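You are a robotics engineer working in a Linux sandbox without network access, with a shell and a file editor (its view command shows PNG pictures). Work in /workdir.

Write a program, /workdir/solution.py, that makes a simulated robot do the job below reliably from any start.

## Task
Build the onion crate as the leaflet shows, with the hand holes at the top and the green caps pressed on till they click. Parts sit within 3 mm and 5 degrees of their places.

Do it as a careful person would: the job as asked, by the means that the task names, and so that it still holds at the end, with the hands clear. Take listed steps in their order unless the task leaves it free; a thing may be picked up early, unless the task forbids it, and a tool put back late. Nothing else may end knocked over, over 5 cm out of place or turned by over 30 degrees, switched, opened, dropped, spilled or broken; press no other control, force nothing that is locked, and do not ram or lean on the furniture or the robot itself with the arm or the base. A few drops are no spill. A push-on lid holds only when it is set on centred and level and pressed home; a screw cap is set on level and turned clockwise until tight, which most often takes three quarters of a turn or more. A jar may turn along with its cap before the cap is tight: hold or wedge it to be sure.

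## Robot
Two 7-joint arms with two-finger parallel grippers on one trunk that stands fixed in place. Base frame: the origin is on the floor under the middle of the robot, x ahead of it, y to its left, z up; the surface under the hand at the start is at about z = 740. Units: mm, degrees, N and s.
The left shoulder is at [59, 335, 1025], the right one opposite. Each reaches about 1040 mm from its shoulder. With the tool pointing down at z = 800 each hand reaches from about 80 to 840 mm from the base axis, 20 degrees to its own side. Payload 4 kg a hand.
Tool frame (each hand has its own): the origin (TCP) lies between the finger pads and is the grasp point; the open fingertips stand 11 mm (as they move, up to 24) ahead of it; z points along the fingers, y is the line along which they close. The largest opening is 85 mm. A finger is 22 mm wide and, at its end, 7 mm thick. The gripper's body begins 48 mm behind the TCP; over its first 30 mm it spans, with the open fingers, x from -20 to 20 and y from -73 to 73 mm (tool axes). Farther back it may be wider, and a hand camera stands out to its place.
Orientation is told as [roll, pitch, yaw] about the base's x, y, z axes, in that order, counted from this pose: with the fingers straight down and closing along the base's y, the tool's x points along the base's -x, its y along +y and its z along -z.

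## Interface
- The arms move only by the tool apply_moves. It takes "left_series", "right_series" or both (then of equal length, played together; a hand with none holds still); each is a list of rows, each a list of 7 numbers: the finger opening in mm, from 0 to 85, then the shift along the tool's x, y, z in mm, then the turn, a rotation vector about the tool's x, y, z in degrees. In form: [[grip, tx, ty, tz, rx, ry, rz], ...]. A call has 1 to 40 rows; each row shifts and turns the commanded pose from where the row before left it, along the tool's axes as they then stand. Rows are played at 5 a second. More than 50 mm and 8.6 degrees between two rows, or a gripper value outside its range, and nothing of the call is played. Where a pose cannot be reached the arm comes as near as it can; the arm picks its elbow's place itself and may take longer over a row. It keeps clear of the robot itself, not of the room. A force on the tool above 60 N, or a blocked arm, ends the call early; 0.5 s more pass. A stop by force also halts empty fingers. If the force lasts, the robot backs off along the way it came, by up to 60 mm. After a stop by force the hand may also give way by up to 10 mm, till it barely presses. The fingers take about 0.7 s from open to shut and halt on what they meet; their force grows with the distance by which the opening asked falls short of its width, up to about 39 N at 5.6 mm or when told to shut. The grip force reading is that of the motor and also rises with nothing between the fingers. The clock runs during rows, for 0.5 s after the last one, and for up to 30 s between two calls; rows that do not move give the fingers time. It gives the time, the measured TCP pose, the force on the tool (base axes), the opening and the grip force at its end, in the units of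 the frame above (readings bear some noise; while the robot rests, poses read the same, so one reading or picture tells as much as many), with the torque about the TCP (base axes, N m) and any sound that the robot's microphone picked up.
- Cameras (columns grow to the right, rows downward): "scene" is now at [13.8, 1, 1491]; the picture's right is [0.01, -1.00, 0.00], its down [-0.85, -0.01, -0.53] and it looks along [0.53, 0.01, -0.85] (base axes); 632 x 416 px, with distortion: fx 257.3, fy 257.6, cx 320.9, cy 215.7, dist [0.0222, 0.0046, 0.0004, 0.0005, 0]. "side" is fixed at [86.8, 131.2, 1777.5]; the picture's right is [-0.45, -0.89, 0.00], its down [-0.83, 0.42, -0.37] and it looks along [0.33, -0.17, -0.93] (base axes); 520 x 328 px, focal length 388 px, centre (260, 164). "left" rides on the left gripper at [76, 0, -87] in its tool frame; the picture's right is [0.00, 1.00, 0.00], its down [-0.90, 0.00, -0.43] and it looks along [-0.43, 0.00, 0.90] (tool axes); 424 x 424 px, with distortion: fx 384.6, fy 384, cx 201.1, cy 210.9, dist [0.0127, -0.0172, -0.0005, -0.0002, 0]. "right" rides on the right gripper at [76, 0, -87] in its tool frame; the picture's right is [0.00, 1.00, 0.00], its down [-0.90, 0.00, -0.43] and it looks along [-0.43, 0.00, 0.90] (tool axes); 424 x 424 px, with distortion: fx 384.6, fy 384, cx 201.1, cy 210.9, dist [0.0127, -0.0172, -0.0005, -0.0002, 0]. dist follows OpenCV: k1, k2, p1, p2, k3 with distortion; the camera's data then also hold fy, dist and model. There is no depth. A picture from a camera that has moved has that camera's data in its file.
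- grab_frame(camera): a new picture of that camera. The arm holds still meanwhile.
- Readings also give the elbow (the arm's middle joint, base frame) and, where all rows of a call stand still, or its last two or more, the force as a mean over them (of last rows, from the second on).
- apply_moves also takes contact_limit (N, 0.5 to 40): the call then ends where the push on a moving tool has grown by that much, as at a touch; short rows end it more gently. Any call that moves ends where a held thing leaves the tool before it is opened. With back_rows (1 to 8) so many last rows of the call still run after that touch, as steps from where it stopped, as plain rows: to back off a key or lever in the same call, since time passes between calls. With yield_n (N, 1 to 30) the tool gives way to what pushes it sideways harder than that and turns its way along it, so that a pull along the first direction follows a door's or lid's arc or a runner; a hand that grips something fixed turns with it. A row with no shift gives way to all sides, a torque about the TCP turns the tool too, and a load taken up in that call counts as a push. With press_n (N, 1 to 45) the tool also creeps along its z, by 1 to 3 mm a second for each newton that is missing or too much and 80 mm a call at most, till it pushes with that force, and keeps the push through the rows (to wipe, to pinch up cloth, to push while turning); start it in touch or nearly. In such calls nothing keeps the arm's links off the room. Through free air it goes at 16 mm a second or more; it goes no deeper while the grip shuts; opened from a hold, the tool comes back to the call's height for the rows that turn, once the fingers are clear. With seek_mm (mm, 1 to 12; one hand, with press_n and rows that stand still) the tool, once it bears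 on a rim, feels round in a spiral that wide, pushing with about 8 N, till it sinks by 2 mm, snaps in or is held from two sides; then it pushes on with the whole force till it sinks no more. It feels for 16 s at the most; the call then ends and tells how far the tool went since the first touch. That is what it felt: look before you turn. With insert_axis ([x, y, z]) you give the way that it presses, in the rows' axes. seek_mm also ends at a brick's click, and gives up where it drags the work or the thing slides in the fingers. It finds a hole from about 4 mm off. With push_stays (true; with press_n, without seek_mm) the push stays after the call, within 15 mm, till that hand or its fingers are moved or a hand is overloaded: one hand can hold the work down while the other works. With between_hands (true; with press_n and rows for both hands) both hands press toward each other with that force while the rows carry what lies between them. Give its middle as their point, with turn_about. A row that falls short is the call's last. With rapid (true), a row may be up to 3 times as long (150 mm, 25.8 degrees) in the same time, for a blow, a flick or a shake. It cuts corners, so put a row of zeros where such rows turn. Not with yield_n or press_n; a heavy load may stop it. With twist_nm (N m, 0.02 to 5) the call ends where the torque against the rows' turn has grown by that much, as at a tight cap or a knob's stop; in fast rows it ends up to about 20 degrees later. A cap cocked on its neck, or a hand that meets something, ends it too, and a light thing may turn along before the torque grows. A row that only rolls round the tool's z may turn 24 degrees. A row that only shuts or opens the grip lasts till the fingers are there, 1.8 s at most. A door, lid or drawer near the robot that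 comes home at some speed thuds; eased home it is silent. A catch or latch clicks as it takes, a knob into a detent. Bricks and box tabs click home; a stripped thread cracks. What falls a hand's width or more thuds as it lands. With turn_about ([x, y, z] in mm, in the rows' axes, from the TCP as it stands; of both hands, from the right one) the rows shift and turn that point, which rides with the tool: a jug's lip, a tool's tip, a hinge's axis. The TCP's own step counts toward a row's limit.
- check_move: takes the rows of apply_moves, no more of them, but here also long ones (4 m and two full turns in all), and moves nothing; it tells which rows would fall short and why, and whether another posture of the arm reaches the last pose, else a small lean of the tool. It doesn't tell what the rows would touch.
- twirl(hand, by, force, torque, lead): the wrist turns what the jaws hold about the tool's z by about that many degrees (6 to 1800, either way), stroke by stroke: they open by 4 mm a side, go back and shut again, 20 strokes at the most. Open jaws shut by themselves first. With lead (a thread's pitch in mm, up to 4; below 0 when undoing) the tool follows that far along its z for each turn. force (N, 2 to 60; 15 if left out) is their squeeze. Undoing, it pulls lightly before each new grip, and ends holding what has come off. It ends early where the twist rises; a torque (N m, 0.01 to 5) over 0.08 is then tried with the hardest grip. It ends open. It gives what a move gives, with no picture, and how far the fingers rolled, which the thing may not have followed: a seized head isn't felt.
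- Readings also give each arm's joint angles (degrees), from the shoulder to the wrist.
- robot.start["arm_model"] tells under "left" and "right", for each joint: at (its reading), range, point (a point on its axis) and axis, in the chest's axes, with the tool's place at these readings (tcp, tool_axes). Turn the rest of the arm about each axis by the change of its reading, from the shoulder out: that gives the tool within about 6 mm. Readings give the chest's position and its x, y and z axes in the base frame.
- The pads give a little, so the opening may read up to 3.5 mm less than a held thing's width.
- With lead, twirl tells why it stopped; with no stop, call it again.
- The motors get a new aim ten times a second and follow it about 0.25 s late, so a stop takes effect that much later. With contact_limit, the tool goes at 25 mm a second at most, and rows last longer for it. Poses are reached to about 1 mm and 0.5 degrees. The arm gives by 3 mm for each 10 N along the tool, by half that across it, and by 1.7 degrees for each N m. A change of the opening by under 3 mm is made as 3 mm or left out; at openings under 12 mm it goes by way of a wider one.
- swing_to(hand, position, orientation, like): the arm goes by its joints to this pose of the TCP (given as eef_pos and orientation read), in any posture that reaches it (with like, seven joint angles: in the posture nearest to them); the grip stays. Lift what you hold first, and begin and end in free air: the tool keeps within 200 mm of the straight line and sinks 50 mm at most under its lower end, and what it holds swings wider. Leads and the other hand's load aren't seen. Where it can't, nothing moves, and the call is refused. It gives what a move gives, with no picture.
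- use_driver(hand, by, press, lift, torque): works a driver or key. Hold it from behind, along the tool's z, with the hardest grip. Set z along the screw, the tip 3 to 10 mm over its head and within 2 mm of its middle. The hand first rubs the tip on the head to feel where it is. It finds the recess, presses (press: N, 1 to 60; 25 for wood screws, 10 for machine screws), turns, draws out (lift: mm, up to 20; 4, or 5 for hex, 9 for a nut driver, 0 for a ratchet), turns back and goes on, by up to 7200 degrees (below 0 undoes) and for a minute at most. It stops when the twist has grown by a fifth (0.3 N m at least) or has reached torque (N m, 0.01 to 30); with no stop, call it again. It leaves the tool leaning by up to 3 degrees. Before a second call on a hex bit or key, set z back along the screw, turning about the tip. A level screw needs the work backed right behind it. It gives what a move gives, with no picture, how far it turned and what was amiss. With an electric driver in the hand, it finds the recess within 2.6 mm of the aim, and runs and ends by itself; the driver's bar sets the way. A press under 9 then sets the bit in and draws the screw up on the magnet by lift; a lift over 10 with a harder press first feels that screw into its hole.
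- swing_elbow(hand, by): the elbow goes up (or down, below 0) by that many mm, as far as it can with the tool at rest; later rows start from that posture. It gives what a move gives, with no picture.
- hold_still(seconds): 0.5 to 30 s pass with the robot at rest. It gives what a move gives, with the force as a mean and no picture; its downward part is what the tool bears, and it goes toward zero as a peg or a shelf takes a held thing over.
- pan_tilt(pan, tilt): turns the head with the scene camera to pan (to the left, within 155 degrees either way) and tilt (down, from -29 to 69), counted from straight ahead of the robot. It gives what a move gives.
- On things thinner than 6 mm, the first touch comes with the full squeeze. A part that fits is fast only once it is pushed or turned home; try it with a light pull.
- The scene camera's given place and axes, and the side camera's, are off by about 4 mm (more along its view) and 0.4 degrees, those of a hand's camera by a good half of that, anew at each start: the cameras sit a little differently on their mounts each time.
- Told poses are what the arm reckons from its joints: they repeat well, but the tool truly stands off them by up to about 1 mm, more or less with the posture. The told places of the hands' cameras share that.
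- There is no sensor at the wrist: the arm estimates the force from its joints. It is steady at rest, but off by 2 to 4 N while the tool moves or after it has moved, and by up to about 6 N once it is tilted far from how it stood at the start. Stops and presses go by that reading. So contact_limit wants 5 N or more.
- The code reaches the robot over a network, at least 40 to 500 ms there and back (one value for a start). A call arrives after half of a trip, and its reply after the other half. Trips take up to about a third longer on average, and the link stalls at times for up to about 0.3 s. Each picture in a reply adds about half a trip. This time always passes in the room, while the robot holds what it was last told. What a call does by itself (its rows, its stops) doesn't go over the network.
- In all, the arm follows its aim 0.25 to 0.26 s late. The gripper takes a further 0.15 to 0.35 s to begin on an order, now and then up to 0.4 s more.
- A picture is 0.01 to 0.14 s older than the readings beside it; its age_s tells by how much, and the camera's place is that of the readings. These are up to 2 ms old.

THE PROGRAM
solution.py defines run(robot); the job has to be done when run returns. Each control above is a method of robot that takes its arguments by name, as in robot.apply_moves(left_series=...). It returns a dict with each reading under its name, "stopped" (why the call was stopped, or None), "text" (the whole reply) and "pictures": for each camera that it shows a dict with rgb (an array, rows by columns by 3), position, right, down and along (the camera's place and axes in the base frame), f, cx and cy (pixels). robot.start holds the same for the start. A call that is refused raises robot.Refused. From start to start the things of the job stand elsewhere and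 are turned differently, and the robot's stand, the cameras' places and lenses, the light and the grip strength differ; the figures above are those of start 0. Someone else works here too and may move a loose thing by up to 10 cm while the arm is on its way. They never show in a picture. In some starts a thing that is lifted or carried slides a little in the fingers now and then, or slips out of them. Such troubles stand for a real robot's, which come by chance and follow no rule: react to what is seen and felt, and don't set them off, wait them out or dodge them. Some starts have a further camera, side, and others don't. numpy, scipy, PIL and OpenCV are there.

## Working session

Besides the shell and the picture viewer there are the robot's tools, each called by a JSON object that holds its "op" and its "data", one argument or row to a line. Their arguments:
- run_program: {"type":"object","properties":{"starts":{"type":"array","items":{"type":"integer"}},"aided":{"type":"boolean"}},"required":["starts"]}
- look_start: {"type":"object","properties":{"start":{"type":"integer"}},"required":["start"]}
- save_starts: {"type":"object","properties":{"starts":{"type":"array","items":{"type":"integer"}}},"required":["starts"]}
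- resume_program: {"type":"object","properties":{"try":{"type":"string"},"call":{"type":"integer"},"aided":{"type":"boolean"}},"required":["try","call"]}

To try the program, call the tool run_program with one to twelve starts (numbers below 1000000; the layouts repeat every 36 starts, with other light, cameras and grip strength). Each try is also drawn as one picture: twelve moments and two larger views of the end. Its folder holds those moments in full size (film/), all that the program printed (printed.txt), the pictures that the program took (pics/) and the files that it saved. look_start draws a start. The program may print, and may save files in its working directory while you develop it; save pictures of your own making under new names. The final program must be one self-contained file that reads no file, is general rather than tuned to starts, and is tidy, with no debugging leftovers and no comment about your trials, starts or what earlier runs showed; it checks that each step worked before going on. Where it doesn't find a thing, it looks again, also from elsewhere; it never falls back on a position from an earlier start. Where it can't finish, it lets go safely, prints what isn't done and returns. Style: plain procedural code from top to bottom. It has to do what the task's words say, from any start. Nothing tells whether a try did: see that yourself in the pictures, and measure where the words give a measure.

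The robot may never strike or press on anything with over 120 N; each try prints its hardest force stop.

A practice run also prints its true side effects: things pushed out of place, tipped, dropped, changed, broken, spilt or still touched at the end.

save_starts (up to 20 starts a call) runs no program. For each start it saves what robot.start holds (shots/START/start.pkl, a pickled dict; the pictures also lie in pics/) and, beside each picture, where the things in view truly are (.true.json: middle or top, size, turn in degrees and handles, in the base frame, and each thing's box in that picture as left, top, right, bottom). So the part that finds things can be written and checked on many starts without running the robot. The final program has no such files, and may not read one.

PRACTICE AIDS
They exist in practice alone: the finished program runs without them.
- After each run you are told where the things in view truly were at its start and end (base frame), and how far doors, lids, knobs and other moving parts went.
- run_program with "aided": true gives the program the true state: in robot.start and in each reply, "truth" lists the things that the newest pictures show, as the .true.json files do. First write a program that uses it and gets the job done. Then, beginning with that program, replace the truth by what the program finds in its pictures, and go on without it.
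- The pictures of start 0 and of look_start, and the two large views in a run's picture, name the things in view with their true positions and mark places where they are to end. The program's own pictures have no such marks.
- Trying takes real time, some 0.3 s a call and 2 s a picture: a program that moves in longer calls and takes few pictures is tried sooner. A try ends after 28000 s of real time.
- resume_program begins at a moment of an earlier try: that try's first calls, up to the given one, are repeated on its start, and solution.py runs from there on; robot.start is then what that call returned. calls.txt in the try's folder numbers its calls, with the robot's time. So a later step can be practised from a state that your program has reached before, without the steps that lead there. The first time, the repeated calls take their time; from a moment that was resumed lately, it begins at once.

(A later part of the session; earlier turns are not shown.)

```bash
cd /workdir; cat src/h_more.py src/i_lost.py; cat src/dev.py
```

```text
# ---------------------------------------------------------------- turning a cap the right way up

def cap_goals(tilts):
    """Goals for setting a cap down on the empty post rack, between its holes, at one of these tilts.
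    A lying cap is to point to the right, from where the hand can lean best."""
    spots = apply(job["right mat"]["pose"], [(0, y, 17) for y in (-64, 0, 64)])

    def goals(part, grasp):
        spin = level(0, 0, 0, np.degrees(np.arctan2(grasp[0, 1], grasp[1, 1] + 1e-6)))
        turns = [(tilt, frame(turn=(0, sign * tilt, 0)) @ spin @ frame(-SHAPES["cap"]["middle"]))
                 for tilt in tilts for sign in (1, -1)]
        for tilt, turned in turns if tilts[0] or abs(grasp[2, 1]) < 0.2 else ():
            lean = angle_between((turned @ grasp)[:3, 2], -UP)
            heights = apply(turned @ grasp, box_corners(hand_boxes(36)))[:, 2]
            height = max(13, 2 - heights[:8].min(), -14 - heights.min())
            for spot, yaw in itertools.product(spots, range(0, 360, 30)) if lean < 62 and height < 19 else ():
                goal = level(*(spot + UP * height), yaw) @ turned
                misfit = (angle_between(goal[:3, 2] * (1, 1, 0), (0.6, -1, 0)) / 20) ** 2 if tilts[0] else (tilt / 15) ** 2
                yield misfit + (lean / 30) ** 2 + (height - 13) / 5, goal

    return goals


def turn_cap(cap):
    """Set a cap down upright, or else so that it can be turned upright next time."""
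    for tilts in ((0, 12, 24), (106,), (90, 135, 180)):
        for hand in ("right", "left"):
            for way in ways_to_carry(hand, [cap], cap_goals(tilts)):
                log("turn", hand, way["cost"], way["room"], "leans", yaw_and_lean(way["pick"])[1], yaw_and_lean(way["goal"] @ way["grasp"])[1], "to", way["goal"][:3, 3], way["goal"][:3, 2])  #DEV
                park(OTHER[hand])
                if hover_over(hand, way) and can_carry(hand, way):
                    take(hand, way)
                    travel(hand, shifted(way["goal"] @ way["grasp"], UP * 8))
                    push_down(hand, 10, 6)
                    let_go(hand)
                    cap.update(pose=way["goal"], seen=False)
                    return True
    return slide_into_the_open(cap)


# ---------------------------------------------------------------- passing a part from hand to hand

def leaving_room(part, grasp):
    """As a goal, the place where a part lies; with a cost for gripping it where the other hand should."""
    _, x, z = min(GRIPS[part["kind"]][0]["points"])
    return [(3 * max(1 - norm(grasp[[0, 2], 3] - (x, z)) / 45, 0), part["pose"])]


def ways_to_take_over(hand, given, slots):
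    """The ways for a hand to grip a part that the other holds as given, and to put it into a slot."""
    SHAPES["hand"] = fixture(*np.vstack([hand_boxes(given["how"][key]) for key in ("width", "gap")]) + (-4, 4) * 3)
    ways = []
    for seat in (seated(seat) for slot in slots for seat in slot["seats"]):
        giver = new_part("hand", seat @ given["grasp"])
        job["things"].append(giver)
        ways += ways_to_carry(hand, [new_part(given["part"]["kind"], seat)], lambda part, grasp: [(0, seat)], 2)
        forget(giver)
    return sorted(ways, key=lambda way: way["cost"])


def meeting_pose(hand, given, taken):
    """The best pose in the air for passing a part on from this hand to the other; or None."""
    taker, choices = OTHER[hand], []
    leans, corners = range(-60, 61, 20), box_corners(hand_boxes(60))
    for x, z, yaw, lean_x, lean_y in itertools.product((350, 450), (240, 300), range(0, 360, 30), leans, leans):
        tool = tool_pose((x, 0, TABLE + z), yaw, (lean_x, lean_y))
        other = tool @ inv(given["grasp"]) @ taken["grasp"]
        steepness, facing = max(tool[2, 2], other[2, 2]), SIDE[hand] * (other - tool)[1, 2]
        if steepness < -0.45 and facing > 0.8 and apply(tool, given["points"])[:, 2].min() > SAFE_HEIGHT:
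            strain = max(posture(hand, tool)["strain"], posture(taker, other)["strain"],
                         posture(taker, other @ frame(-Z * 90))["strain"])
            if strain < 0.7:
                choices.append((3 * strain + steepness - facing, other))
    for _, other in sorted(choices, key=lambda choice: choice[0])[:8]:
        waiting = other @ frame(-Z * 90)
        leeway = [pose @ frame(turn=turn) for pose in (waiting, other) for turn in (5 * X, 5 * Y, -5 * X, -5 * Y)]
        if can_reach(taker, thinned(over_the_top(taker, job[taker]["aim"], waiting, corners)) + leeway):
            return other @ inv(taken["grasp"])
    return None


def hand_over(hand, taken, meeting):
    """Hold a part out in the air, let the other hand grip it, and let go."""
    taker, part, how = OTHER[hand], job[hand]["holds"], taken["how"]
    job[taker].update(grip=how["gap"] + 14, gap=how["gap"], width=how["width"])
    if not travel(hand, meeting @ inv(job[hand]["in hand"]), rest=3):
        raise Setback(f"the {part['kind']} could not be held out")
    own = look(hand)
    locate_in_fingers(hand, [own])
    job[hand]["in hand"] = inv(own["tool"]) @ part["pose"]
    log("held out", step_of(inv(meeting) @ part["pose"]), part["found"], int(part["shown"]), opening(hand))  #DEV
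    waiting = part["pose"] @ taken["grasp"] @ frame(-Z * 90)
    gripped = travel(taker, waiting) and move(taker, [waiting @ frame(Z * 40)], rest=3)
    if gripped:
        view = look(taker)
        before = part["pose"]  #DEV
        found = locate([view], [part], frame(middle_of(part)), (2, 2, 2, 0.5, 0.5, 0.5), (6, 6, 6, 0, 0, 0), 0.8)
        log("take over", step_of(inv(before) @ part["pose"]), found, int(part["shown"]))  #DEV
        keep("over", [view, own])  #DEV
        gripped = found > 0.5 and move(taker, [steer(taker, view["tool"], part["pose"] @ taken["grasp"])], contact_limit=10)
    if not (gripped and set_grip(taker, 0) and is_holding(taker)):
        withdraw(taker)
        raise Setback(f"the {part['kind']} could not be passed on")
    note_grip(taker, part, taken["grasp"], part["home"])
    withdraw(hand)


def withdraw(hand):
    """Open the fingers and draw them back along their length, then go to the side."""
    job[hand]["holds"] = None
    set_grip(hand, job[hand]["gap"] + 2)
    move(hand, [job[hand]["aim"] @ frame(-Z * 90)], stride=15)
    park(hand)


# ---------------------------------------------------------------- sliding a part into the open

def shifts_into_the_open(hand, part):
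    """The level shifts that a part is free to make and after which it can be gripped, the best first."""
    wire = apply(part["pose"], SHAPES[part["kind"]]["wire"]) + 2 * UP
    others, choices = others_than(part), []
    for yaw in range(0, 360, 30):
        for distance in range(15, 121, 15):
            shift = level(0, 0, 0, yaw)[:3, 0] * distance
            if (wire + shift)[:, 0].min() < front_edge() - 60 or any(distance_to_boxes(
                    apply(inv(thing["pose"]), wire + shift), SHAPES[thing["kind"]]["boxes"] + (1, -1) * 3) == 0 for thing in others):
                break
            if distance % 30 == 0:
                pose, part["pose"] = part["pose"], shifted(part["pose"], shift)
                ways = ways_to_carry(hand, [part], lambda moved, grasp: [(0, moved["pose"])], 6)
                part["pose"] = pose
                if len(ways) == 6:
                    choices.append((np.mean([way["cost"] for way in ways]) + abs(distance - 90) / 200, shift))
    return [shift for _, shift in sorted(choices, key=lambda choice: choice[0])]


def ways_to_slide(hand, part):
    """Where the shut fingertips may touch down to slide a part into the open, as (pose, lift, shift).
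    They stand behind it and push, or else they lie on its top and drag it."""
    wire, middle = apply(part["pose"], SHAPES[part["kind"]]["wire"]), middle_of(part)
    shifts, touches = shifts_into_the_open(hand, part)[:8], []
    for shift in shifts:
        behind, aside = (middle - wire) @ unit(shift), (middle - wire) @ np.cross(unit(shift), UP)
        reach = behind[np.abs(aside) < 16].max()
        for floor in (2, 10):
            point = np.r_[(middle - (reach + 15) * unit(shift))[:2], wire[:, 2].min() + floor]
            touches.append((point, job["things"], 2, shift + 7 * unit(shift)))
    top = np.ptp(SHAPES[part["kind"]]["wire"], axis=0).min() / 2 * UP
    touches += [(apply(part["pose"], (x, 0, z)) + top, others_than(part), -2.5, shift)
                for shift in shifts for _, x, z in sorted(GRIPS[part["kind"]][part["kind"] == "end board"]["points"])]
    for point, things, lift, shift in touches:
        for pose in touching_poses(hand, point, things):
            path = [shifted(pose, shift * t) for t in (0.25, 0.5, 0.75, 1)]
            if all(clearance(step, 0, others_than(part)) > 0 and posture(hand, step)["strain"] < 1 for step in path):
                yield pose, lift, shift
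                break


def slide_into_the_open(part):
    """Slide a part that can't be gripped to a better place, each time in another way. Returns whether that was tried."""
    hand = "left" if middle_of(part)[1] > 0 else "right"
    ways = list(itertools.islice(ways_to_slide(hand, part), 2 * part.get("slides", 0) + 1))
    if not ways:
        return False
    pose, lift, shift = ways[-1]
    log("SLIDE", hand, part["kind"], shift, lift, pose[:3, 3] - middle_of(part), yaw_and_lean(pose))  #DEV
    part["slides"] = part.get("slides", 0) + 1
    park(OTHER[hand])
    if touch(hand, pose):
        move_by(hand, lift * UP, rest=2)
        log("   pressing", job["now"][hand + "_ft_force"], measured(hand)[:3, 3] - pose[:3, 3])  #DEV
        move_by(hand, shift, stride=5, contact_limit=18)
    let_go(hand)
    lose(part)
    return True


# ---------------------------------------------------------------- keeping the crate within reach

def front_edge():
    """How near the robot there surely is table: as near as both mats come."""
    return max(apply(job[mat]["pose"], SHAPES[mat]["wire"])[:, 0].min() for mat in ("left mat", "right mat"))


def overreach(board):
    """By how much the crate's seats lie farther out than the hands work well."""
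    corners = apply(board, [(x, y, 0) for x, y in CORNERS]) - job["right"]["shoulder"]
    sides = apply(board, [(0, 65, 0), (0, -65, 0)]) - job["left"]["shoulder"]
    return max(norm(corners[:, :2], axis=1).max() - 745, norm(sides[:, :2], axis=1).max() - 650)


def nearer_place():
    """The smallest shift of the board, clear of everything else, that brings it within reach."""
    board = job["board"]["pose"]
    others = [thing for thing in job["things"] if not is_among(thing, crate_parts())]
    wires = [apply(thing["pose"], SHAPES[thing["kind"]]["wire"]) * (1, 1, 0) + UP * (board[2, 3] - 1) for thing in others]

    def room(shift):
        back = inv(shifted(board, shift))
        return np.array([distance_to_boxes(apply(back, wire), SHAPES["board"]["boxes"]) for wire in wires])

    least = np.clip(room(np.zeros(3)) - 1, 0, [28 if thing["kind"] == "cap" else 12 for thing in others])
    shifts = [np.array([x, y, 0.0]) for x in range(-220, 1, 10) for y in range(-100, 101, 10)]
    for shift in sorted(shifts, key=lambda s: 10 * max(overreach(shifted(board, s)), 0) + norm(s)):
        on_table = apply(shifted(board, shift), SHAPES["board"]["wire"])[:, 0].min() > front_edge()
        if on_table and all((room(shift * t) > least).all() for t in (1, 0.75, 0.5, 0.25)):
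            return shift
    return np.zeros(3)


def draw_crate_nearer():
    """Slide the crate nearer by a post or an end board that already stands in it."""
    shift = nearer_place()
    log("draw", overreach(job["board"]["pose"]), shift, overreach(shifted(job["board"]["pose"], shift)))  #DEV
    handles = [part for part in crate_parts() if part["kind"] in ("post", "end board")]
    for way in ways_to_carry("right", handles if norm(shift) > 15 else [],
                             lambda part, grasp: [(0, shifted(part["pose"], shift))], 3):
        park("left")
        if hover_over("right", way) and can_reach("right", [way["pick"], shifted(way["pick"], shift)]):
            pose = way["part"]["pose"]
            grip_part("right", way)
            way["part"]["pose"], before = pose, measured("right")
            move_by("right", shift - UP, stride=6)
            log("drawn", job["now"]["right_ft_force"], job["now"]["right_ft_torque"])  #DEV
            for part in crate_parts():
                part["pose"] = shifted(part["pose"], (measured("right") - before)[:3, 3] * (1, 1, 0))
            let_go("right")
            park("right")
            find_crate("left")
            return


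def find_crate(hand):
    """Place the crate exactly from above; if it isn't there, search for it from farther up."""
    job[hand]["grip"] = 85
    for distance, span, turn in ((360, 24, 5), (480, 130, 45), (360, 24, 5), (520, 200, 90), (360, 24, 5)):
        go_to_view(hand, middle_of(job["board"]), distance, lambda sight: (1 + sight[2]) * 6)
        view = look(hand)
        crate = crate_body(200, 90)
        search([view], crate, (span, span, 0, 0, 0, turn), 5.0)
        search([view], crate, (8, 8, 0, 0, 0, 2), 2.0)
        fit([view], [crate], reaches=(4, 3, 2.5, 2.5))
        log("board", crate["step"], share_found(crate_parts()), job["board"]["shown"], step_of(job["board"]["pose"]))  #DEV
        keep("board", [view])  #DEV
        if share_found(crate_parts()) < 0.62:
            move_body(crate, np.zeros(6))
        elif span < 50:
            return
    raise Setback("the crate was not found")


# ---------------------------------------------------------------- finding what is lost

def unexplained(view):
    """Edge maps of the edges of wood in a picture that belong neither to a known part nor to the leaflet."""
    edges = visible_edges(view, view["parts"])
    column, row = np.round(edges["pixels"]).astype(int).T
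    known = np.zeros(edge_maps(view).shape, np.float32)
    for slant in (-1, 0, 1):
        known[(sector_of(*edges["tangent"].T) + slant) % 8, row, column] = 1
    known = np.array([cv2.dilate(layer, np.ones((5, 5))) for layer in known])
    rays = ray_of(view, np.argwhere(np.isfinite(known[0]))[:, ::-1])
    beside = unhidden(dict(view, hands=[], parts=[job["leaflet"]]), view["pose"][:3, 3] + 2000 * rays)
    wood = cv2.dilate(np.float32(colour_maps(view)["wood"]), np.ones((5, 5)))
    return edge_maps(view) * (1 - known) * wood * beside.reshape(wood.shape)


def line_frames(starts, ends):
    """Frames at the middles of lines, with their x axes along them."""
    poses = np.tile(np.eye(4), (len(starts), 1, 1))
    along = unit(ends - starts)
    across = unit(np.cross(along, (0.31, 0.57, 0.76)))
    poses[:, :3] = np.stack([along, across, np.cross(along, across), (starts + ends) / 2], 2)
    return poses


def strange_lines(views, maps):
    """The straight unexplained edges in space, as their two ends, the clearest first."""
    heights = np.arange(TABLE, TABLE + 160, 2.0)
    steps = np.linspace(-0.5, 0.5, 20)
    lines = []
    for view, own in zip(views, maps):
        channels = [np.uint8(np.clip(view["image"][..., k] * 255, 0, 255)) for k in (0, 2)]
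        segments = np.vstack([cv2.createLineSegmentDetector().detect(channel)[0].reshape(-1, 2, 2) for channel in channels])
        runs = segments[:, 1] - segments[:, 0]
        column, row = np.moveaxis(np.round(segments.mean(1)[:, None] + 0.9 * steps[:, None] * runs[:, None]).astype(int), 2, 0)
        strength = own[sector_of(*runs.T)[:, None], row.clip(0, own.shape[1] - 1), column.clip(0, own.shape[2] - 1)].mean(1)
        for a, b in segments[np.argsort(-norm(runs, axis=1) * (strength - 0.15))[:14]]:
            starts, ends = np.array([at_height(view, pixel, heights[:, None]) for pixel in (a, b)])
            starts, ends = np.repeat(starts, len(heights), 0), np.tile(ends, (len(heights), 1))
            poses = line_frames(starts, ends)
            poses[:, :3, 0] = ends - starts
            score = sum(support(other, layers, poses, np.outer(steps, X), np.tile(X, (20, 1)), np.full(20, 0.05))
                        for other, layers in zip(views, maps))
            best = score.argmax()
            lines.append((score[best] ** 2 * norm(b - a), starts[best], ends[best]))
    distinct = []
    for _, start, end in sorted(lines, key=lambda line: -line[0]):
        if all(norm(np.cross([start - a, end - a], unit(b - a)), axis=1).max() > 3 for a, b in distinct):
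            distinct.append((start, end))
    return distinct[:10]


def poses_along(views, maps, kind, start, end):
    """For each long edge of a part laid along a line, its best pose, as (score, pose)."""
    form = SHAPES[kind]
    points, directions, _ = (column[::len(column) // 90 + 1] for column in form["edges"])
    line = line_frames(start[None], end[None])[0]
    for a, b in form["long edges"] + [edge[::-1] for edge in form["long edges"]]:
        own = inv(line_frames(a[None], b[None])[0])
        play = abs(norm(b - a) - norm(end - start)) / 2 + 4
        width = norm(apply(own, form["outline"])[:, 1:], axis=1).max()
        grid = np.array([(slide, 0, 0, turn, 0, 0) for slide in np.arange(-play, play + 2, 4.0)
                         for turn in np.arange(0, 360, 230 / width)])
        poses = line @ frames(grid) @ own
        poses = poses[(poses[:, 2] @ np.c_[form["outline"], np.ones(8)].T).min(1) > TABLE - 8]
        if len(poses):
            score = sum(support(view, layers, poses, points, directions, np.ones(len(points))) for view, layers in zip(views, maps))
            yield score.max(), poses[score.argmax()]


def evidence(views, maps, part):
    """By how much more of a part's edges the pictures show than they lack, counting no known edge."""
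    total = 0
    for view, layers in zip(views, maps):
        edges = visible_edges(view, [part])
        offset, sure = match_edges(view, edges, 2.5)
        hit = (np.abs(offset) < np.where(edges["weight"] > 0, 1, 2.5)) & (sure > 0.1)
        total += (edges["weight"] + edges["size"]) / 2 @ np.where(hit, np.minimum(at_edges(layers, edges) / 0.2, 1), -1.2)
    return total


def find_stray(views, kind, expected):
    """The pose of a part of this kind that the pictures show and that isn't known yet; or None.
    The expected poses are tried first, then those that fit the unexplained lines."""
    maps = [widened(unexplained(view), 3.5) for view in views]
    guesses = [guess for line in strange_lines(views, maps) for guess in poses_along(views, maps, kind, *line)]
    solid = [thing for thing in views[0]["parts"] if thing["kind"] in WOODEN]
    form, tried, results = SHAPES[kind], [], []
    for pose in expected + [pose for _, pose in sorted(guesses, key=lambda guess: -guess[0])]:
        if len(tried) < 30 + len(expected) and all(norm(apply(pose - other, form["outline"]), axis=1).max() > 4 for other in tried):
            tried.append(pose)
            part = new_part(kind, pose)
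            seen = [dict(view, parts=view["parts"] + [part]) for view in views]
            fit(seen, [body([part], pose @ frame(form["middle"]), (4, 4, 4, 4, 4, 4))], reaches=(4, 3, 2.5))
            if apply(part["pose"], form["wire"])[:, 2].min() > TABLE - 3 and not is_inside(part, solid, 2.9):
                rests_level = np.abs(part["pose"][2, :3]).max() > np.cos(np.radians(6))
                results.append((evidence(seen, maps, part) * (1.15 if rests_level else 1), part, seen))
    for score, part, _ in sorted(results, key=lambda result: -result[0])[:3]:  #DEV
        log("   stray", kind, score, part["found"], int(part["shown"]), middle_of(part), part["pose"][:3, 0], part["pose"][:3, 2])  #DEV
    score, part, seen = max(results, key=lambda result: result[0], default=(0, None, None))
    if score < 50:
        return None
    tell_which_way_round(seen, part, 0)
    if kind in ("slat", "rail") and part["pose"][2, 2] < 0:
        return part["pose"] @ frame(2 * form["middle"], (180, 0, 0))
    return part["pose"]


def take_stock(views):
    """Place the known parts anew in these pictures; loose ones that should show and don't are lost."""
    parts = [thing for kind in WOODEN for thing in loose(kind)]
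    fit(views, [crate_body()] + [resting(part, 2.0, 1.0) for part in parts])
    log("stock", share_found(crate_parts()), [(part["kind"][0], round(part["found"], 2), int(part["shown"])) for part in parts])  #DEV
    for part in parts:
        if part["shown"] > 150 and part["found"] < 0.5:
            lose(part)


def likely_places():
    """Places round which to search: the crate, the mats, and the table in front of them and behind."""
    middles = [middle_of(job[name]) for name in ("board", "right mat", "left mat")]
    return middles + [middle + X * ahead for ahead in (-170, 150) for middle in middles]


def find_lost(slots):
    """Search for the lost parts, round where each was last seen and then all over the table.
    They may also have dropped into one of these slots."""
    places = [middle_of(part) for part in job["lost"]] + likely_places()
    for attempt in range(12):
        if not job["lost"] or not places:
            return
        place = np.r_[places.pop(0)[:2], TABLE + 30]
        views = views_round(place, 400, 28)
        if len(views) < 2:
            continue
        take_stock(views)
        keep("lost_" + job["lost"][0]["kind"], views)  #DEV
        for part in job["lost"]:
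            seats = [seated(slot["seats"][0]) for slot in slots if slot["kind"] == part["kind"]]
            pose = find_stray(views, part["kind"], seats + [part["home"]])
            if pose is not None:
                part["pose"] = pose
                if norm((middle_of(part) - place)[:2]) > 90:
                    places.insert(0, middle_of(part))
                else:
                    part["stray"] = True
                    job["things"].append(part)
                    log("FOUND", part["kind"], middle_of(part), "on board", step_of(inv(job["board"]["pose"]) @ pose), truth_near(part["kind"], middle_of(part)))  #DEV
        job["lost"] = [part for part in job["lost"] if not is_among(part, job["things"])]


def search_for_caps():
    """Look for caps with the scene camera, and then with the hands where that can't see."""
    for hand in OTHER:
        park(hand)
    note_caps(look("scene"))
    for place in likely_places():
        for view in views_round(place, 400, 20) if not loose("cap") else ():
            note_caps(view)




# ---- development hooks
import pickle, time
np.set_printoptions(precision=2, suppress=True, linewidth=200)
LOG = open("log.txt", "w")
KEPT = [0]
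def log(*a):
    print("%6.1f" % job["now"]["time_s"], *[round(float(x), 2) if isinstance(x, (float, np.floating)) else x for x in a], file=LOG, flush=True)
def keep(name, views):
    KEPT[0] += 1
    slim = lambda p: {k: v for k, v in p.items() if k in ("kind", "pose", "found", "shown", "placed")}
    out = []
    for v in views:
        d = {k: x for k, x in v.items() if k not in ("image", "parts", "edge maps", "colours")}
        d["png"] = cv2.imencode(".png", np.round(v["image"] * 255).astype(np.uint8))[1]
        d["parts"] = [slim(p) for p in v["parts"]]
        out.append(d)
    pickle.dump(out, open("k%03d_%s.pkl" % (KEPT[0], name.replace(" ", "_")), "wb"))

def note_reply(hand):
    r = job["now"]
    for key in set(r) - set(job["robot"].start):
        if not any(w in key for w in ("mean force", "joints allow", "stopped in row", "truth")): log("   NEW", key, str(r[key])[:150])
    if r["stopped"] and "as much as was asked" not in r["stopped"]: log("   STOP", r["stopped"][:200])
def truth_near(kind, point, reply=None):
    name = {"post": "corner post", "rail": "top rail", "cap": "ball cap", "board": "bottom board"}.get(kind, kind)
    t = [x for x in job.get("truth", []) if x["name"] == name]
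    if not t: return None
    t = min(t, key=lambda x: norm(np.array(x["centre"]) - point))
    return np.array(t["centre"]) - point, t["yaw"], t["tilt"]
RESUME, DROP = None, {}
def checkpoint(steps):
    state = {k: v for k, v in job.items() if k not in ("robot", "now", "truth")}
    n = job["robot"].calls
    pickle.dump((state, steps), open("s%04d.pkl" % n, "wb"))
    log("CHECKPOINT call", n, steps[0][0]["kind"], len(steps[0]), "cpu", time.process_time())
def resume(steps):
    return job.pop("steps", steps)
class Proxy:
    def __init__(self, robot):
        self.robot, self.calls, self.start, self.Refused = robot, 0, robot.start, robot.Refused
        self.rng = np.random.default_rng(int(time.time() * 1000) % 1000003)
    def __getattr__(self, name):
        def call(**k):
            self.calls += 1
            return getattr(self.robot, name)(**k)
        return call
    def apply_moves(self, **k):
        self.calls += 1
        hand = "left" if "left_series" in k else "right"
        rows, part = k[hand + "_series"], job[hand]["holds"]
        if part is not None and DROP and rows[0][0] == 0:
            if "drop" not in part:
                part["drop"] = self.rng.integers(*DROP.get("rows", (3, 42))) if self.rng.random() < DROP.get(part["kind"], 0) else 1e9
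            if part["drop"] < len(rows) and (part["pose"][2, 3] > 880 or "contact_limit" not in k):
                n, part["drop"] = int(part["drop"]), 1e9
                wide = float(job[hand]["width"] + 8)
                on = (rows + [[0.0] * 7] * 2)[n:n + 2]
                new = rows[:n] + [[wide] + r[1:] for r in on] + [[wide] + [0.0] * 6] * 3 + [[0.0] * 7] * 4
                for first in range(0, len(new), 40):
                    r = dict(self.robot.apply_moves(**{hand + "_series": new[first:first + 40]}))
                self.calls += first // 40
                log("INJECTED drop of", part["kind"], r[hand + "_eef_pos"], "on board", apply(inv(job["board"]["pose"]), r[hand + "_eef_pos"]), r.get("heard"))
                r["stopped"] = "the held thing left the tool; the commanded pose is now the measured one"
                return r
            part["drop"] -= len(rows) * (part["drop"] >= len(rows))
        return self.robot.apply_moves(**k)
_run = run
def run(robot):
    global wake_up, get_ready
    robot = Proxy(robot)
    if RESUME:
        def wake_up(robot):
            state, steps = pickle.load(open("/workdir/runs/%s/s%04d.pkl" % RESUME, "rb"))
            job.update(state, robot=robot, steps=steps)
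            robot.calls = RESUME[1]
            robot.start = job["now"] = robot.hold_still(seconds=0.5)
        get_ready = lambda *a: True
    _run(robot)
```

```bash
cd /workdir; cat tools/t_capaxis.py; ls runs | tail -20; cat tools/ev.sh; cat tools/show.py; cat tools/crops.py
```

```text
exec(open('/workdir/tools/off.py').read())
import re
def log(*a): pass
def outline_of(view, middle):
    """How far a cap reaches from its middle in 36 directions across the line of sight."""
    sight = unit(middle - view["pose"][:3, 3])
    angles = np.arange(36) * np.pi / 18
    ways = np.c_[np.cos(angles), np.sin(angles)] @ np.linalg.svd(sight[None])[2][1:]
    radii = np.arange(8, 17, 0.2)
    points = middle + radii[:, None, None] * ways
    px = project(view, points)
    rgb = lookup(view["image"], px)
    if MODE==0: green = lookup(np.float32(colour_maps(view)["green"]), px)
    else: green = rgb[...,1]-(rgb[...,0]+rgb[...,2])/2
    inside, outside = green[:8].mean(0), green[-8:].mean(0)
    share = np.clip((green - outside) / np.maximum(inside - outside, 1e-3), 0, 1)
    return ways, radii[0] + 0.2 * share.sum(0), unhidden(view, points[-1]) & (inside-outside>0.015)
def model_radii(axes, sight, ways):
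    n = np.arange(72) * np.pi / 36
    normals = np.c_[np.cos(n), np.sin(n)] @ np.linalg.svd(sight[None])[2][1:]
    along = axes @ normals.T
    h = np.max([r * np.sqrt(np.maximum(1 - along ** 2,0)) + (z - 11.5) * along for r, z in CAP_PROFILE], axis=0)
    c = normals @ ways.T
    return (h[:, :, None] / np.maximum(c, 1e-3)).min(1)
TILTS=(0,62,82,101,129,180)
AX=np.array([(np.sin(t)*np.cos(a),np.sin(t)*np.sin(a),np.cos(t)) for t in np.radians(TILTS) for a in np.radians(range(0,360,10))])
def misfits(views, middle):
    total=0
    for v in views:
        ways, radii, ok = outline_of(v, middle)
        if ok.sum()<20: continue
        res = (radii - model_radii(AX, unit(middle - v["pose"][:3, 3]), ways))[:, ok]
        A = np.c_[ways[ok], np.ones(ok.sum())]
        res = res - res @ np.linalg.pinv(A).T @ A.T
        total = total + np.minimum(res ** 2,1).mean(1)
    return np.sqrt(total/len(views))
MODE=int(sys.argv[1])
for d in sorted(glob.glob('/workdir/runs/0[12][0189]_*')):
    if not glob.glob(d+'/log.txt'): continue
    lines=[l for l in open(d+'/log.txt') if re.match(r'\s*[\d.]+ cap \[',l) or '   green' in l]
    files=sorted(f for f in glob.glob(d+'/k*_cap.pkl') if re.search(r'k\d+_cap.pkl',f))
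    res=[]
    for i,l in enumerate(lines):
        if 'green' in l: res.append(lines[i+1] if i+1<len(lines) and 'green' not in lines[i+1] else None)
    if len(res)!=len(files): print(d,len(res),len(files)); continue
    for f,l in zip(files,res):
        if l is None: continue
        m=np.array([float(x) for x in re.search(r'\[(.*?)\]',l).group(1).split()]); tilt=float(l.split('tilt')[1].split()[0])
        vs=kept(f); job['leaflet']=None
        for v in vs: v['parts']=[p for p in v['parts'] if p['kind']!='cap' or norm(middle_of(p)-m)>45]
        e=misfits(vs,m).reshape(6,36)
        print(f.split('/')[-2],f.split('/')[-1][:4],'%4.0f'%tilt,e.min(1),'best',TILTS[e.min(1).argmin()],e.argmin()%36*10, 'ratio %.2f'%(e[0,0]/e[1:3].min()), '<<' if (e.min(1).argmin() in(0,5))!=(tilt in(0,180)) else '')
017_start0
018_start0
018_start12
018_start3
018_start7
019_start3
020_start16
020_start21
020_start25
020_start31
020_start35
020_start6
021_start37
021_start47
021_start49
021_start56
021_start58
021_start60
021_start64
021_start69
#!/bin/bash
grep -hE "INJECTED|SETBACK|FOUND|PASS|held out|take over|turn |^ *[0-9.]+ cap |STOP|then|draw" "$@" | cut -c1-210
# show.py cols scale files... : overlays of kept views
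exec(open('/workdir/tools/off.py').read())
ims=[]
for f in sys.argv[3:]:
    for v in kept(f):
        im=overlay(v,[p for p in v['parts'] if p['kind']!='leaflet'],float(sys.argv[2])); cv2.putText(im,f.split('/')[-1][:-4]+' '+v['camera'],(3,14),0,0.5,(0,255,255),1); ims.append(im)
sheet(ims,int(sys.argv[1]))
# crops.py kind half scale cols files... : crops round the held (unplaced, highest) part of a kind
exec(open('/workdir/tools/off.py').read())
kind,half,sc,cols=sys.argv[1],int(sys.argv[2]),float(sys.argv[3]),int(sys.argv[4]); ims=[]
for f in sys.argv[5:]:
    vs=kept(f); c=[p for p in vs[0]['parts'] if p['kind']==kind and not p.get('placed')]
    part=min(c,key=lambda p:sum(norm(project(v,middle_of(p))-212) for v in vs[:1]))
    for v in vs:
        u=project(v,middle_of(part)); h=half if v is not vs[0] or len(vs)>2 else 2*half
        im=cv2.getRectSubPix((v['image'][:,:,::-1].clip(0,1)**0.7*255).astype(np.uint8),(2*h,2*h),tuple(map(float,u)))
        im=cv2.resize(im[::-1,::-1],(int(2*half*sc),)*2,interpolation=cv2.INTER_CUBIC); cv2.putText(im,f.split('/')[-2][2:]+f.split('/')[-1][:9]+v['camera'][0],(3,12),0,0.4,(0,255,255),1); ims.append(im)
sheet(ims,cols)
```

```bash
cd /workdir; cp -r src src_v4; grep -h "  crate" runs/021_*/log.txt | awk '{for(i=1;i<=NF;i++) if($i ~ /\]$/){print $(i+1), $(i+2); break}}' | sort -n | head -30; echo; grep -h " board \[" runs/021_*/log.txt | grep -v "^ *[0-9]\.[0-9]" | cut -c1-150 | head -80
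```

```text
0.68 3
0.69 3
0.69 3
0.69 3
0.7 3
0.7 3
0.7 3
0.7 3
0.7 3
0.7 3
0.7 3
0.71 3
0.71 3
0.71 3
0.71 3
0.71 3
0.72 3
0.72 3
0.72 3
0.72 3
0.73 3
0.73 3
0.73 3
0.73 3
0.73 3
0.73 3
0.73 3
0.73 3
0.73 3
0.73 3

  58.3 board [ 2.09  0.99 -0.   -0.    0.   -0.18] 0.99 362.1 [477.66  41.42 758.     0.     0.   -84.95]
 241.2 take end board [-0.22 -0.75  0.   -0.11 -0.01 -0.25] found 0.98 221 lag [ 0.19 -2.27 -1.  ] None
 284.6 take end board [-0.04 -0.75  0.   -0.09  0.   -0.07] found 0.98 255 lag [-0.49 -2.72 -1.07] None
  20.8 board [626.22 137.75 758.    -0.    -0.   -90.02] 0.97
  67.3 board [ 7.7   9.06 -0.   -0.    0.    0.02] 1.0 364.14 [635.28 130.04 758.     0.     0.   -89.99]
 137.6 board [ 3.72  8.25 -0.    0.   -0.   -4.05] 0.92 324.82 [524.25 126.13 758.     0.    -0.   -94.08]
 299.9 take end board [ 0.42 -0.07 -0.   -0.04  0.01 -0.01] found 0.95 155 lag [0.43 1.11 2.28] None
 369.1 take end board [-0.19  0.25  0.    0.03  0.    0.  ] found 0.99 130 lag [-0.33 -0.87  0.51] None
  20.6 board [634.55  88.3  758.     0.     0.   -74.93] 0.99
  75.9 board [10.22 11.52 -0.    0.    0.   -0.29] 0.96 357.03 [648.33  81.43 758.     0.     0.   -75.22]
 170.2 board [ 4.86 10.4  -0.   -0.   -0.   -4.57] 0.97 329.0 [569.19  69.08 758.    -0.     0.   -79.79]
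 354.6 take end board [-0.29 -0.43  0.   -0.02  0.   -0.08] found 0.94 175 lag [-1.56 -1.44 -1.  ] None
 404.8 take end board [ 0.35 -0.46  0.   -0.03  0.    0.07] found 0.96 145 lag [1.95 1.39 0.2 ] None
 713.0 board [ 0.23  0.26 -0.   -0.   -0.   -0.05] 0.88 82.58 [569.52  69.3  758.     0.     0.   -79.98]
 733.3 FOUND slat [463.62 410.92 764.72] on board [-355.22  -42.22  -10.28   -0.42    0.14  -14.91] None
  56.9 board [ 1.56  0.31 -0.    0.    0.   -0.44] 0.98 355.59 [590.6   -6.45 758.     0.     0.   -88.71]
 134.6 board [ 6.23  8.04  0.    0.   -0.   -5.19] 0.94 323.36 [561.23  -3.09 758.     0.     0.   -94.13]
 304.6 take end board [ 0.02 -0.1   0.   -0.15  0.01 -0.09] found 0.88 230 lag [-1.36 -3.07  0.33] None
 351.6 take end board [-1.47  0.09  0.    0.   -0.   -0.  ] found 0.85 213 lag [-3.44 -1.99  1.02] None
 921.3 board [-0.68 -1.29  0.   -0.   -0.    0.02] 0.88 0.0 [562.19  -3.25 758.     0.    -0.   -94.32]
  52.6 board [ 2.37 -2.54 -0.    0.    0.    0.25] 1.0 351.41 [588.18  -3.63 758.     0.     0.   -84.95]
 132.9 board [ 4.09  6.47 -0.    0.   -0.   -4.45] 0.93 321.08 [568.53  11.89 758.     0.    -0.   -89.14]
 288.2 take end board [-0.39  0.22  0.   -0.12 -0.01 -0.09] found 0.91 237 lag [-1.72 -2.68  0.95] None
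 326.8 take end board [-0.32  0.65  0.    0.11 -0.    0.09] found 0.75 270 lag [-2.03 -3.64  0.39] None
  56.5 board [-1.93  5.75  0.    0.    0.   -0.55] 0.99 363.97 [590.06  84.01 758.     0.    -0.   -90.68]
 139.2 board [ 5.47  6.49  0.    0.    0.   -4.08] 0.9 322.48 [557.79  69.66 758.     0.    -0.   -94.85]
 299.9 take end board [ 0.06 -0.15 -0.   -0.05  0.01 -0.2 ] found 0.9 242 lag [ 0.1  -0.76  4.77] None
 350.6 take end board [-0.55  0.34  0.   -0.02 -0.   -0.01] found 1.0 125 lag [-0.24  1.08  1.29] None
  57.8 board [-0.37 12.17 -0.    0.    0.    0.72] 0.99 367.56 [624.37  34.84 758.     0.     0.   -86.85]
 149.6 board [ 4.41  7.11 -0.    0.   -0.   -3.75] 0.94 331.1 [573.4  30.7 758.    0.   -0.  -90.5]
 312.7 take end board [-0.02  0.29  0.   -0.    0.01  0.01] found 0.99 155 lag [ 0.79 -1.02  2.27] None
 367.2 take end board [ 0.05 -0.11  0.   -0.18 -0.    0.18] found 0.98 201 lag [-1.44  0.24  0.93] None
 772.7 board [-0.13 -0.28 -0.    0.   -0.   -0.  ] 0.87 76.6 [573.49  31.56 758.     0.    -0.   -90.65]
 791.2 FOUND rail [615.74 322.1  761.04] on board [-290.18   43.66    0.08   -7.9   -76.59  151.14] None
 856.6 board [ 0.06  0.17 -0.   -0.   -0.    0.09] 0.82 0.0 [574.16  31.43 758.     0.    -0.   -90.46]
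 874.4 FOUND rail [615.83 322.29 761.02] on board [-290.46   44.21    0.05   -7.92  -76.36  151.08] None
 892.4 board [ 0.04  0.71 -0.   -0.    0.   -0.05] 0.81 0.0 [574.24  31.25 758.     0.    -0.   -90.45]
 910.4 FOUND rail [615.86 321.97 761.22] on board [-290.13   44.08    0.26   53.48   -5.51  -10.91] None
 927.7 board [ 0.04  0.55 -0.   -0.    0.   -0.04] 0.83 0.0 [574.15  31.27 758.     0.    -0.   -90.46]
 945.7 FOUND rail [616.08 322.02 760.89] on board [-290.13   44.45   -0.09   -7.93  -76.17  151.16] None
 963.9 board [-0.02  0.67 -0.   -0.    0.   -0.05] 0.83 0.0 [574.14  31.37 758.     0.    -0.   -90.46]
 982.0 FOUND rail [616.18 321.99 761.07] on board [-290.17   44.57    0.09   -8.02  -76.2   151.17] None
1002.0 board [-0.26  0.59 -0.   -0.    0.   -0.05] 0.82 0.0 [574.09  31.53 758.     0.    -0.   -90.45]
1020.3 FOUND rail [616.06 321.87 760.6 ] on board [-289.93   44.32   -0.38   -7.78  -76.24  151.13] None
1039.0 board [ 0.03  0.73 -0.   -0.   -0.   -0.01] 0.81 0.0 [574.1   31.41 758.     0.    -0.   -90.46]
1056.7 FOUND rail [615.99 321.91 761.1 ] on board [-290.1    44.22    0.12   -7.98  -76.2   151.27] None
1075.3 board [-0.1   0.96 -0.   -0.    0.    0.02] 0.83 0.0 [574.15  31.43 758.     0.    -0.   -90.47]
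1093.8 FOUND rail [615.84 322.02 760.96] on board [-290.14   44.23   -0.01   53.38   -5.54  -10.89] None
  14.2 board [556.65  92.38 758.    -0.    -0.   -91.37] 0.99
  59.0 board [ 7.62 16.15 -0.   -0.    0.    0.59] 0.99 358.75 [572.61  84.37 758.     0.     0.   -90.79]
 138.8 board [ 3.63  5.65 -0.    0.   -0.   -3.57] 0.92 321.37 [540.91  60.88 758.     0.    -0.   -94.29]
 289.0 take end board [-0.01  0.06  0.   -0.04 -0.   -0.13] found 0.86 176 lag [-0.57 -0.37 -1.66] None
 334.8 take end board [-0.1  -0.25 -0.   -0.01 -0.    0.11] found 0.93 158 lag [ 1.75  1.27 -0.62] None
 779.7 board [-0.06  0.78 -0.   -0.   -0.    0.03] 0.8 0.0 [541.04  61.12 758.    -0.    -0.   -94.13]
 901.4 board [-0.63 -0.39 -0.   -0.    0.   -0.12] 0.83 0.0 [541.25  61.22 758.    -0.    -0.   -94.15]
 957.7 board [-0.27 -1.48 -0.   -0.   -0.    0.14] 0.8 0.0 [540.71  61.22 758.    -0.    -0.   -94.13]
 996.7 board [ 0.09 -0.56 -0.    0.   -0.   -0.05] 0.87 0.0 [541.17  60.99 758.    -0.    -0.   -94.18]
1036.9 board [-0.33 -0.8  -0.   -0.   -0.   -0.06] 0.77 0.0 [540.83  60.98 758.    -0.    -0.   -94.12]
1113.7 board [-0.   -1.3  -0.   -0.   -0.    0.08] 0.83 0.0 [540.84  60.91 758.    -0.    -0.   -94.1 ]
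1175.9 board [-0.07 -1.19 -0.   -0.   -0.    0.06] 0.78 0.0 [540.66  61.16 758.    -0.     0.   -94.16]
1213.5 board [-0.   -1.06 -0.    0.   -0.   -0.01] 0.83 0.0 [540.81  61.03 758.    -0.     0.   -94.13]
1280.9 board [-0.36 -1.18 -0.    0.   -0.   -0.07] 0.74 0.0 [540.49  61.31 758.    -0.     0.   -94.12]
1367.6 board [-0.34 -1.34 -0.   -0.   -0.    0.07] 0.83 0.0 [540.93  60.84 758.    -0.    -0.   -94.05]
1410.9 board [ 0.73 -1.33 -0.    0.    0.   -0.18] 0.79 0.0 [540.3   60.41 758.    -0.    -0.   -94.22]
1450.4 board [ 0.58 -1.3  -0.    0.    0.   -0.11] 0.87 0.0 [540.33  60.5  758.    -0.     0.   -94.14]
1504.5 board [-0.3  -0.82 -0.    0.   -0.    0.09] 0.78 0.0 [540.83  61.17 758.    -0.     0.   -94.05]
1581.6 board [-0.15 -1.14 -0.    0.   -0.    0.13] 0.87 0.0 [540.74  60.84 758.    -0.     0.   -94.03]
1621.9 board [ 0.06 -1.59 -0.    0.    0.   -0.09] 0.7 0.0 [540.18  60.7  758.    -0.     0.   -94.2 ]
1662.3 board [ 0.57 -1.22 -0.    0.    0.    0.01] 0.8 0.0 [540.42  60.61 758.    -0.     0.   -94.13]
1723.7 board [-0.2  -1.04 -0.    0.   -0.    0.27] 0.8 0.0 [540.5   61.29 758.    -0.     0.   -93.88]
1807.7 board [-0.7  -0.82 -0.    0.   -0.    0.02] 0.78 0.0 [540.78  61.13 758.    -0.     0.   -94.03]
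1847.6 board [-0.27 -1.6  -0.    0.    0.   -0.22] 0.71 0.0 [540.21  61.2  758.    -0.     0.   -94.25]
1885.4 board [-0.14 -1.19 -0.    0.   -0.   -0.13] 0.74 0.0 [540.21  61.21 758.    -0.     0.   -94.15]
1943.7 board [-0.11 -1.26 -0.    0.   -0.    0.03] 0.81 0.0 [540.44  61.11 758.    -0.     0.   -93.95]
2022.5 board [-0.39 -0.56 -0.    0.   -0.    0.06] 0.78 0.0 [540.73  61.07 758.    -0.     0.   -93.91]
2067.3 board [-0.08 -1.81 -0.    0.   -0.    0.13] 0.69 0.0 [539.86  61.02 758.    -0.     0.   -94.09]
2106.3 board [ 0.5  -1.94 -0.    0.    0.    0.07] 0.81 0.0 [539.9   60.54 758.    -0.     0.   -94.07]
2160.4 board [-0.44 -1.62 -0.    0.   -0.    0.29] 0.72 0.0 [540.52  61.36 758.    -0.     0.   -93.88]
2354.4 board [-0.45 -0.45 -0.    0.   -0.    0.23] 0.71 0.0 [540.72  61.08 758.    -0.     0.   -93.83]
2411.8 board [-0.01 -1.63 -0.    0.    0.   -0.02] 0.65 0.0 [539.77  60.97 758.    -0.     0.   -94.16]
```

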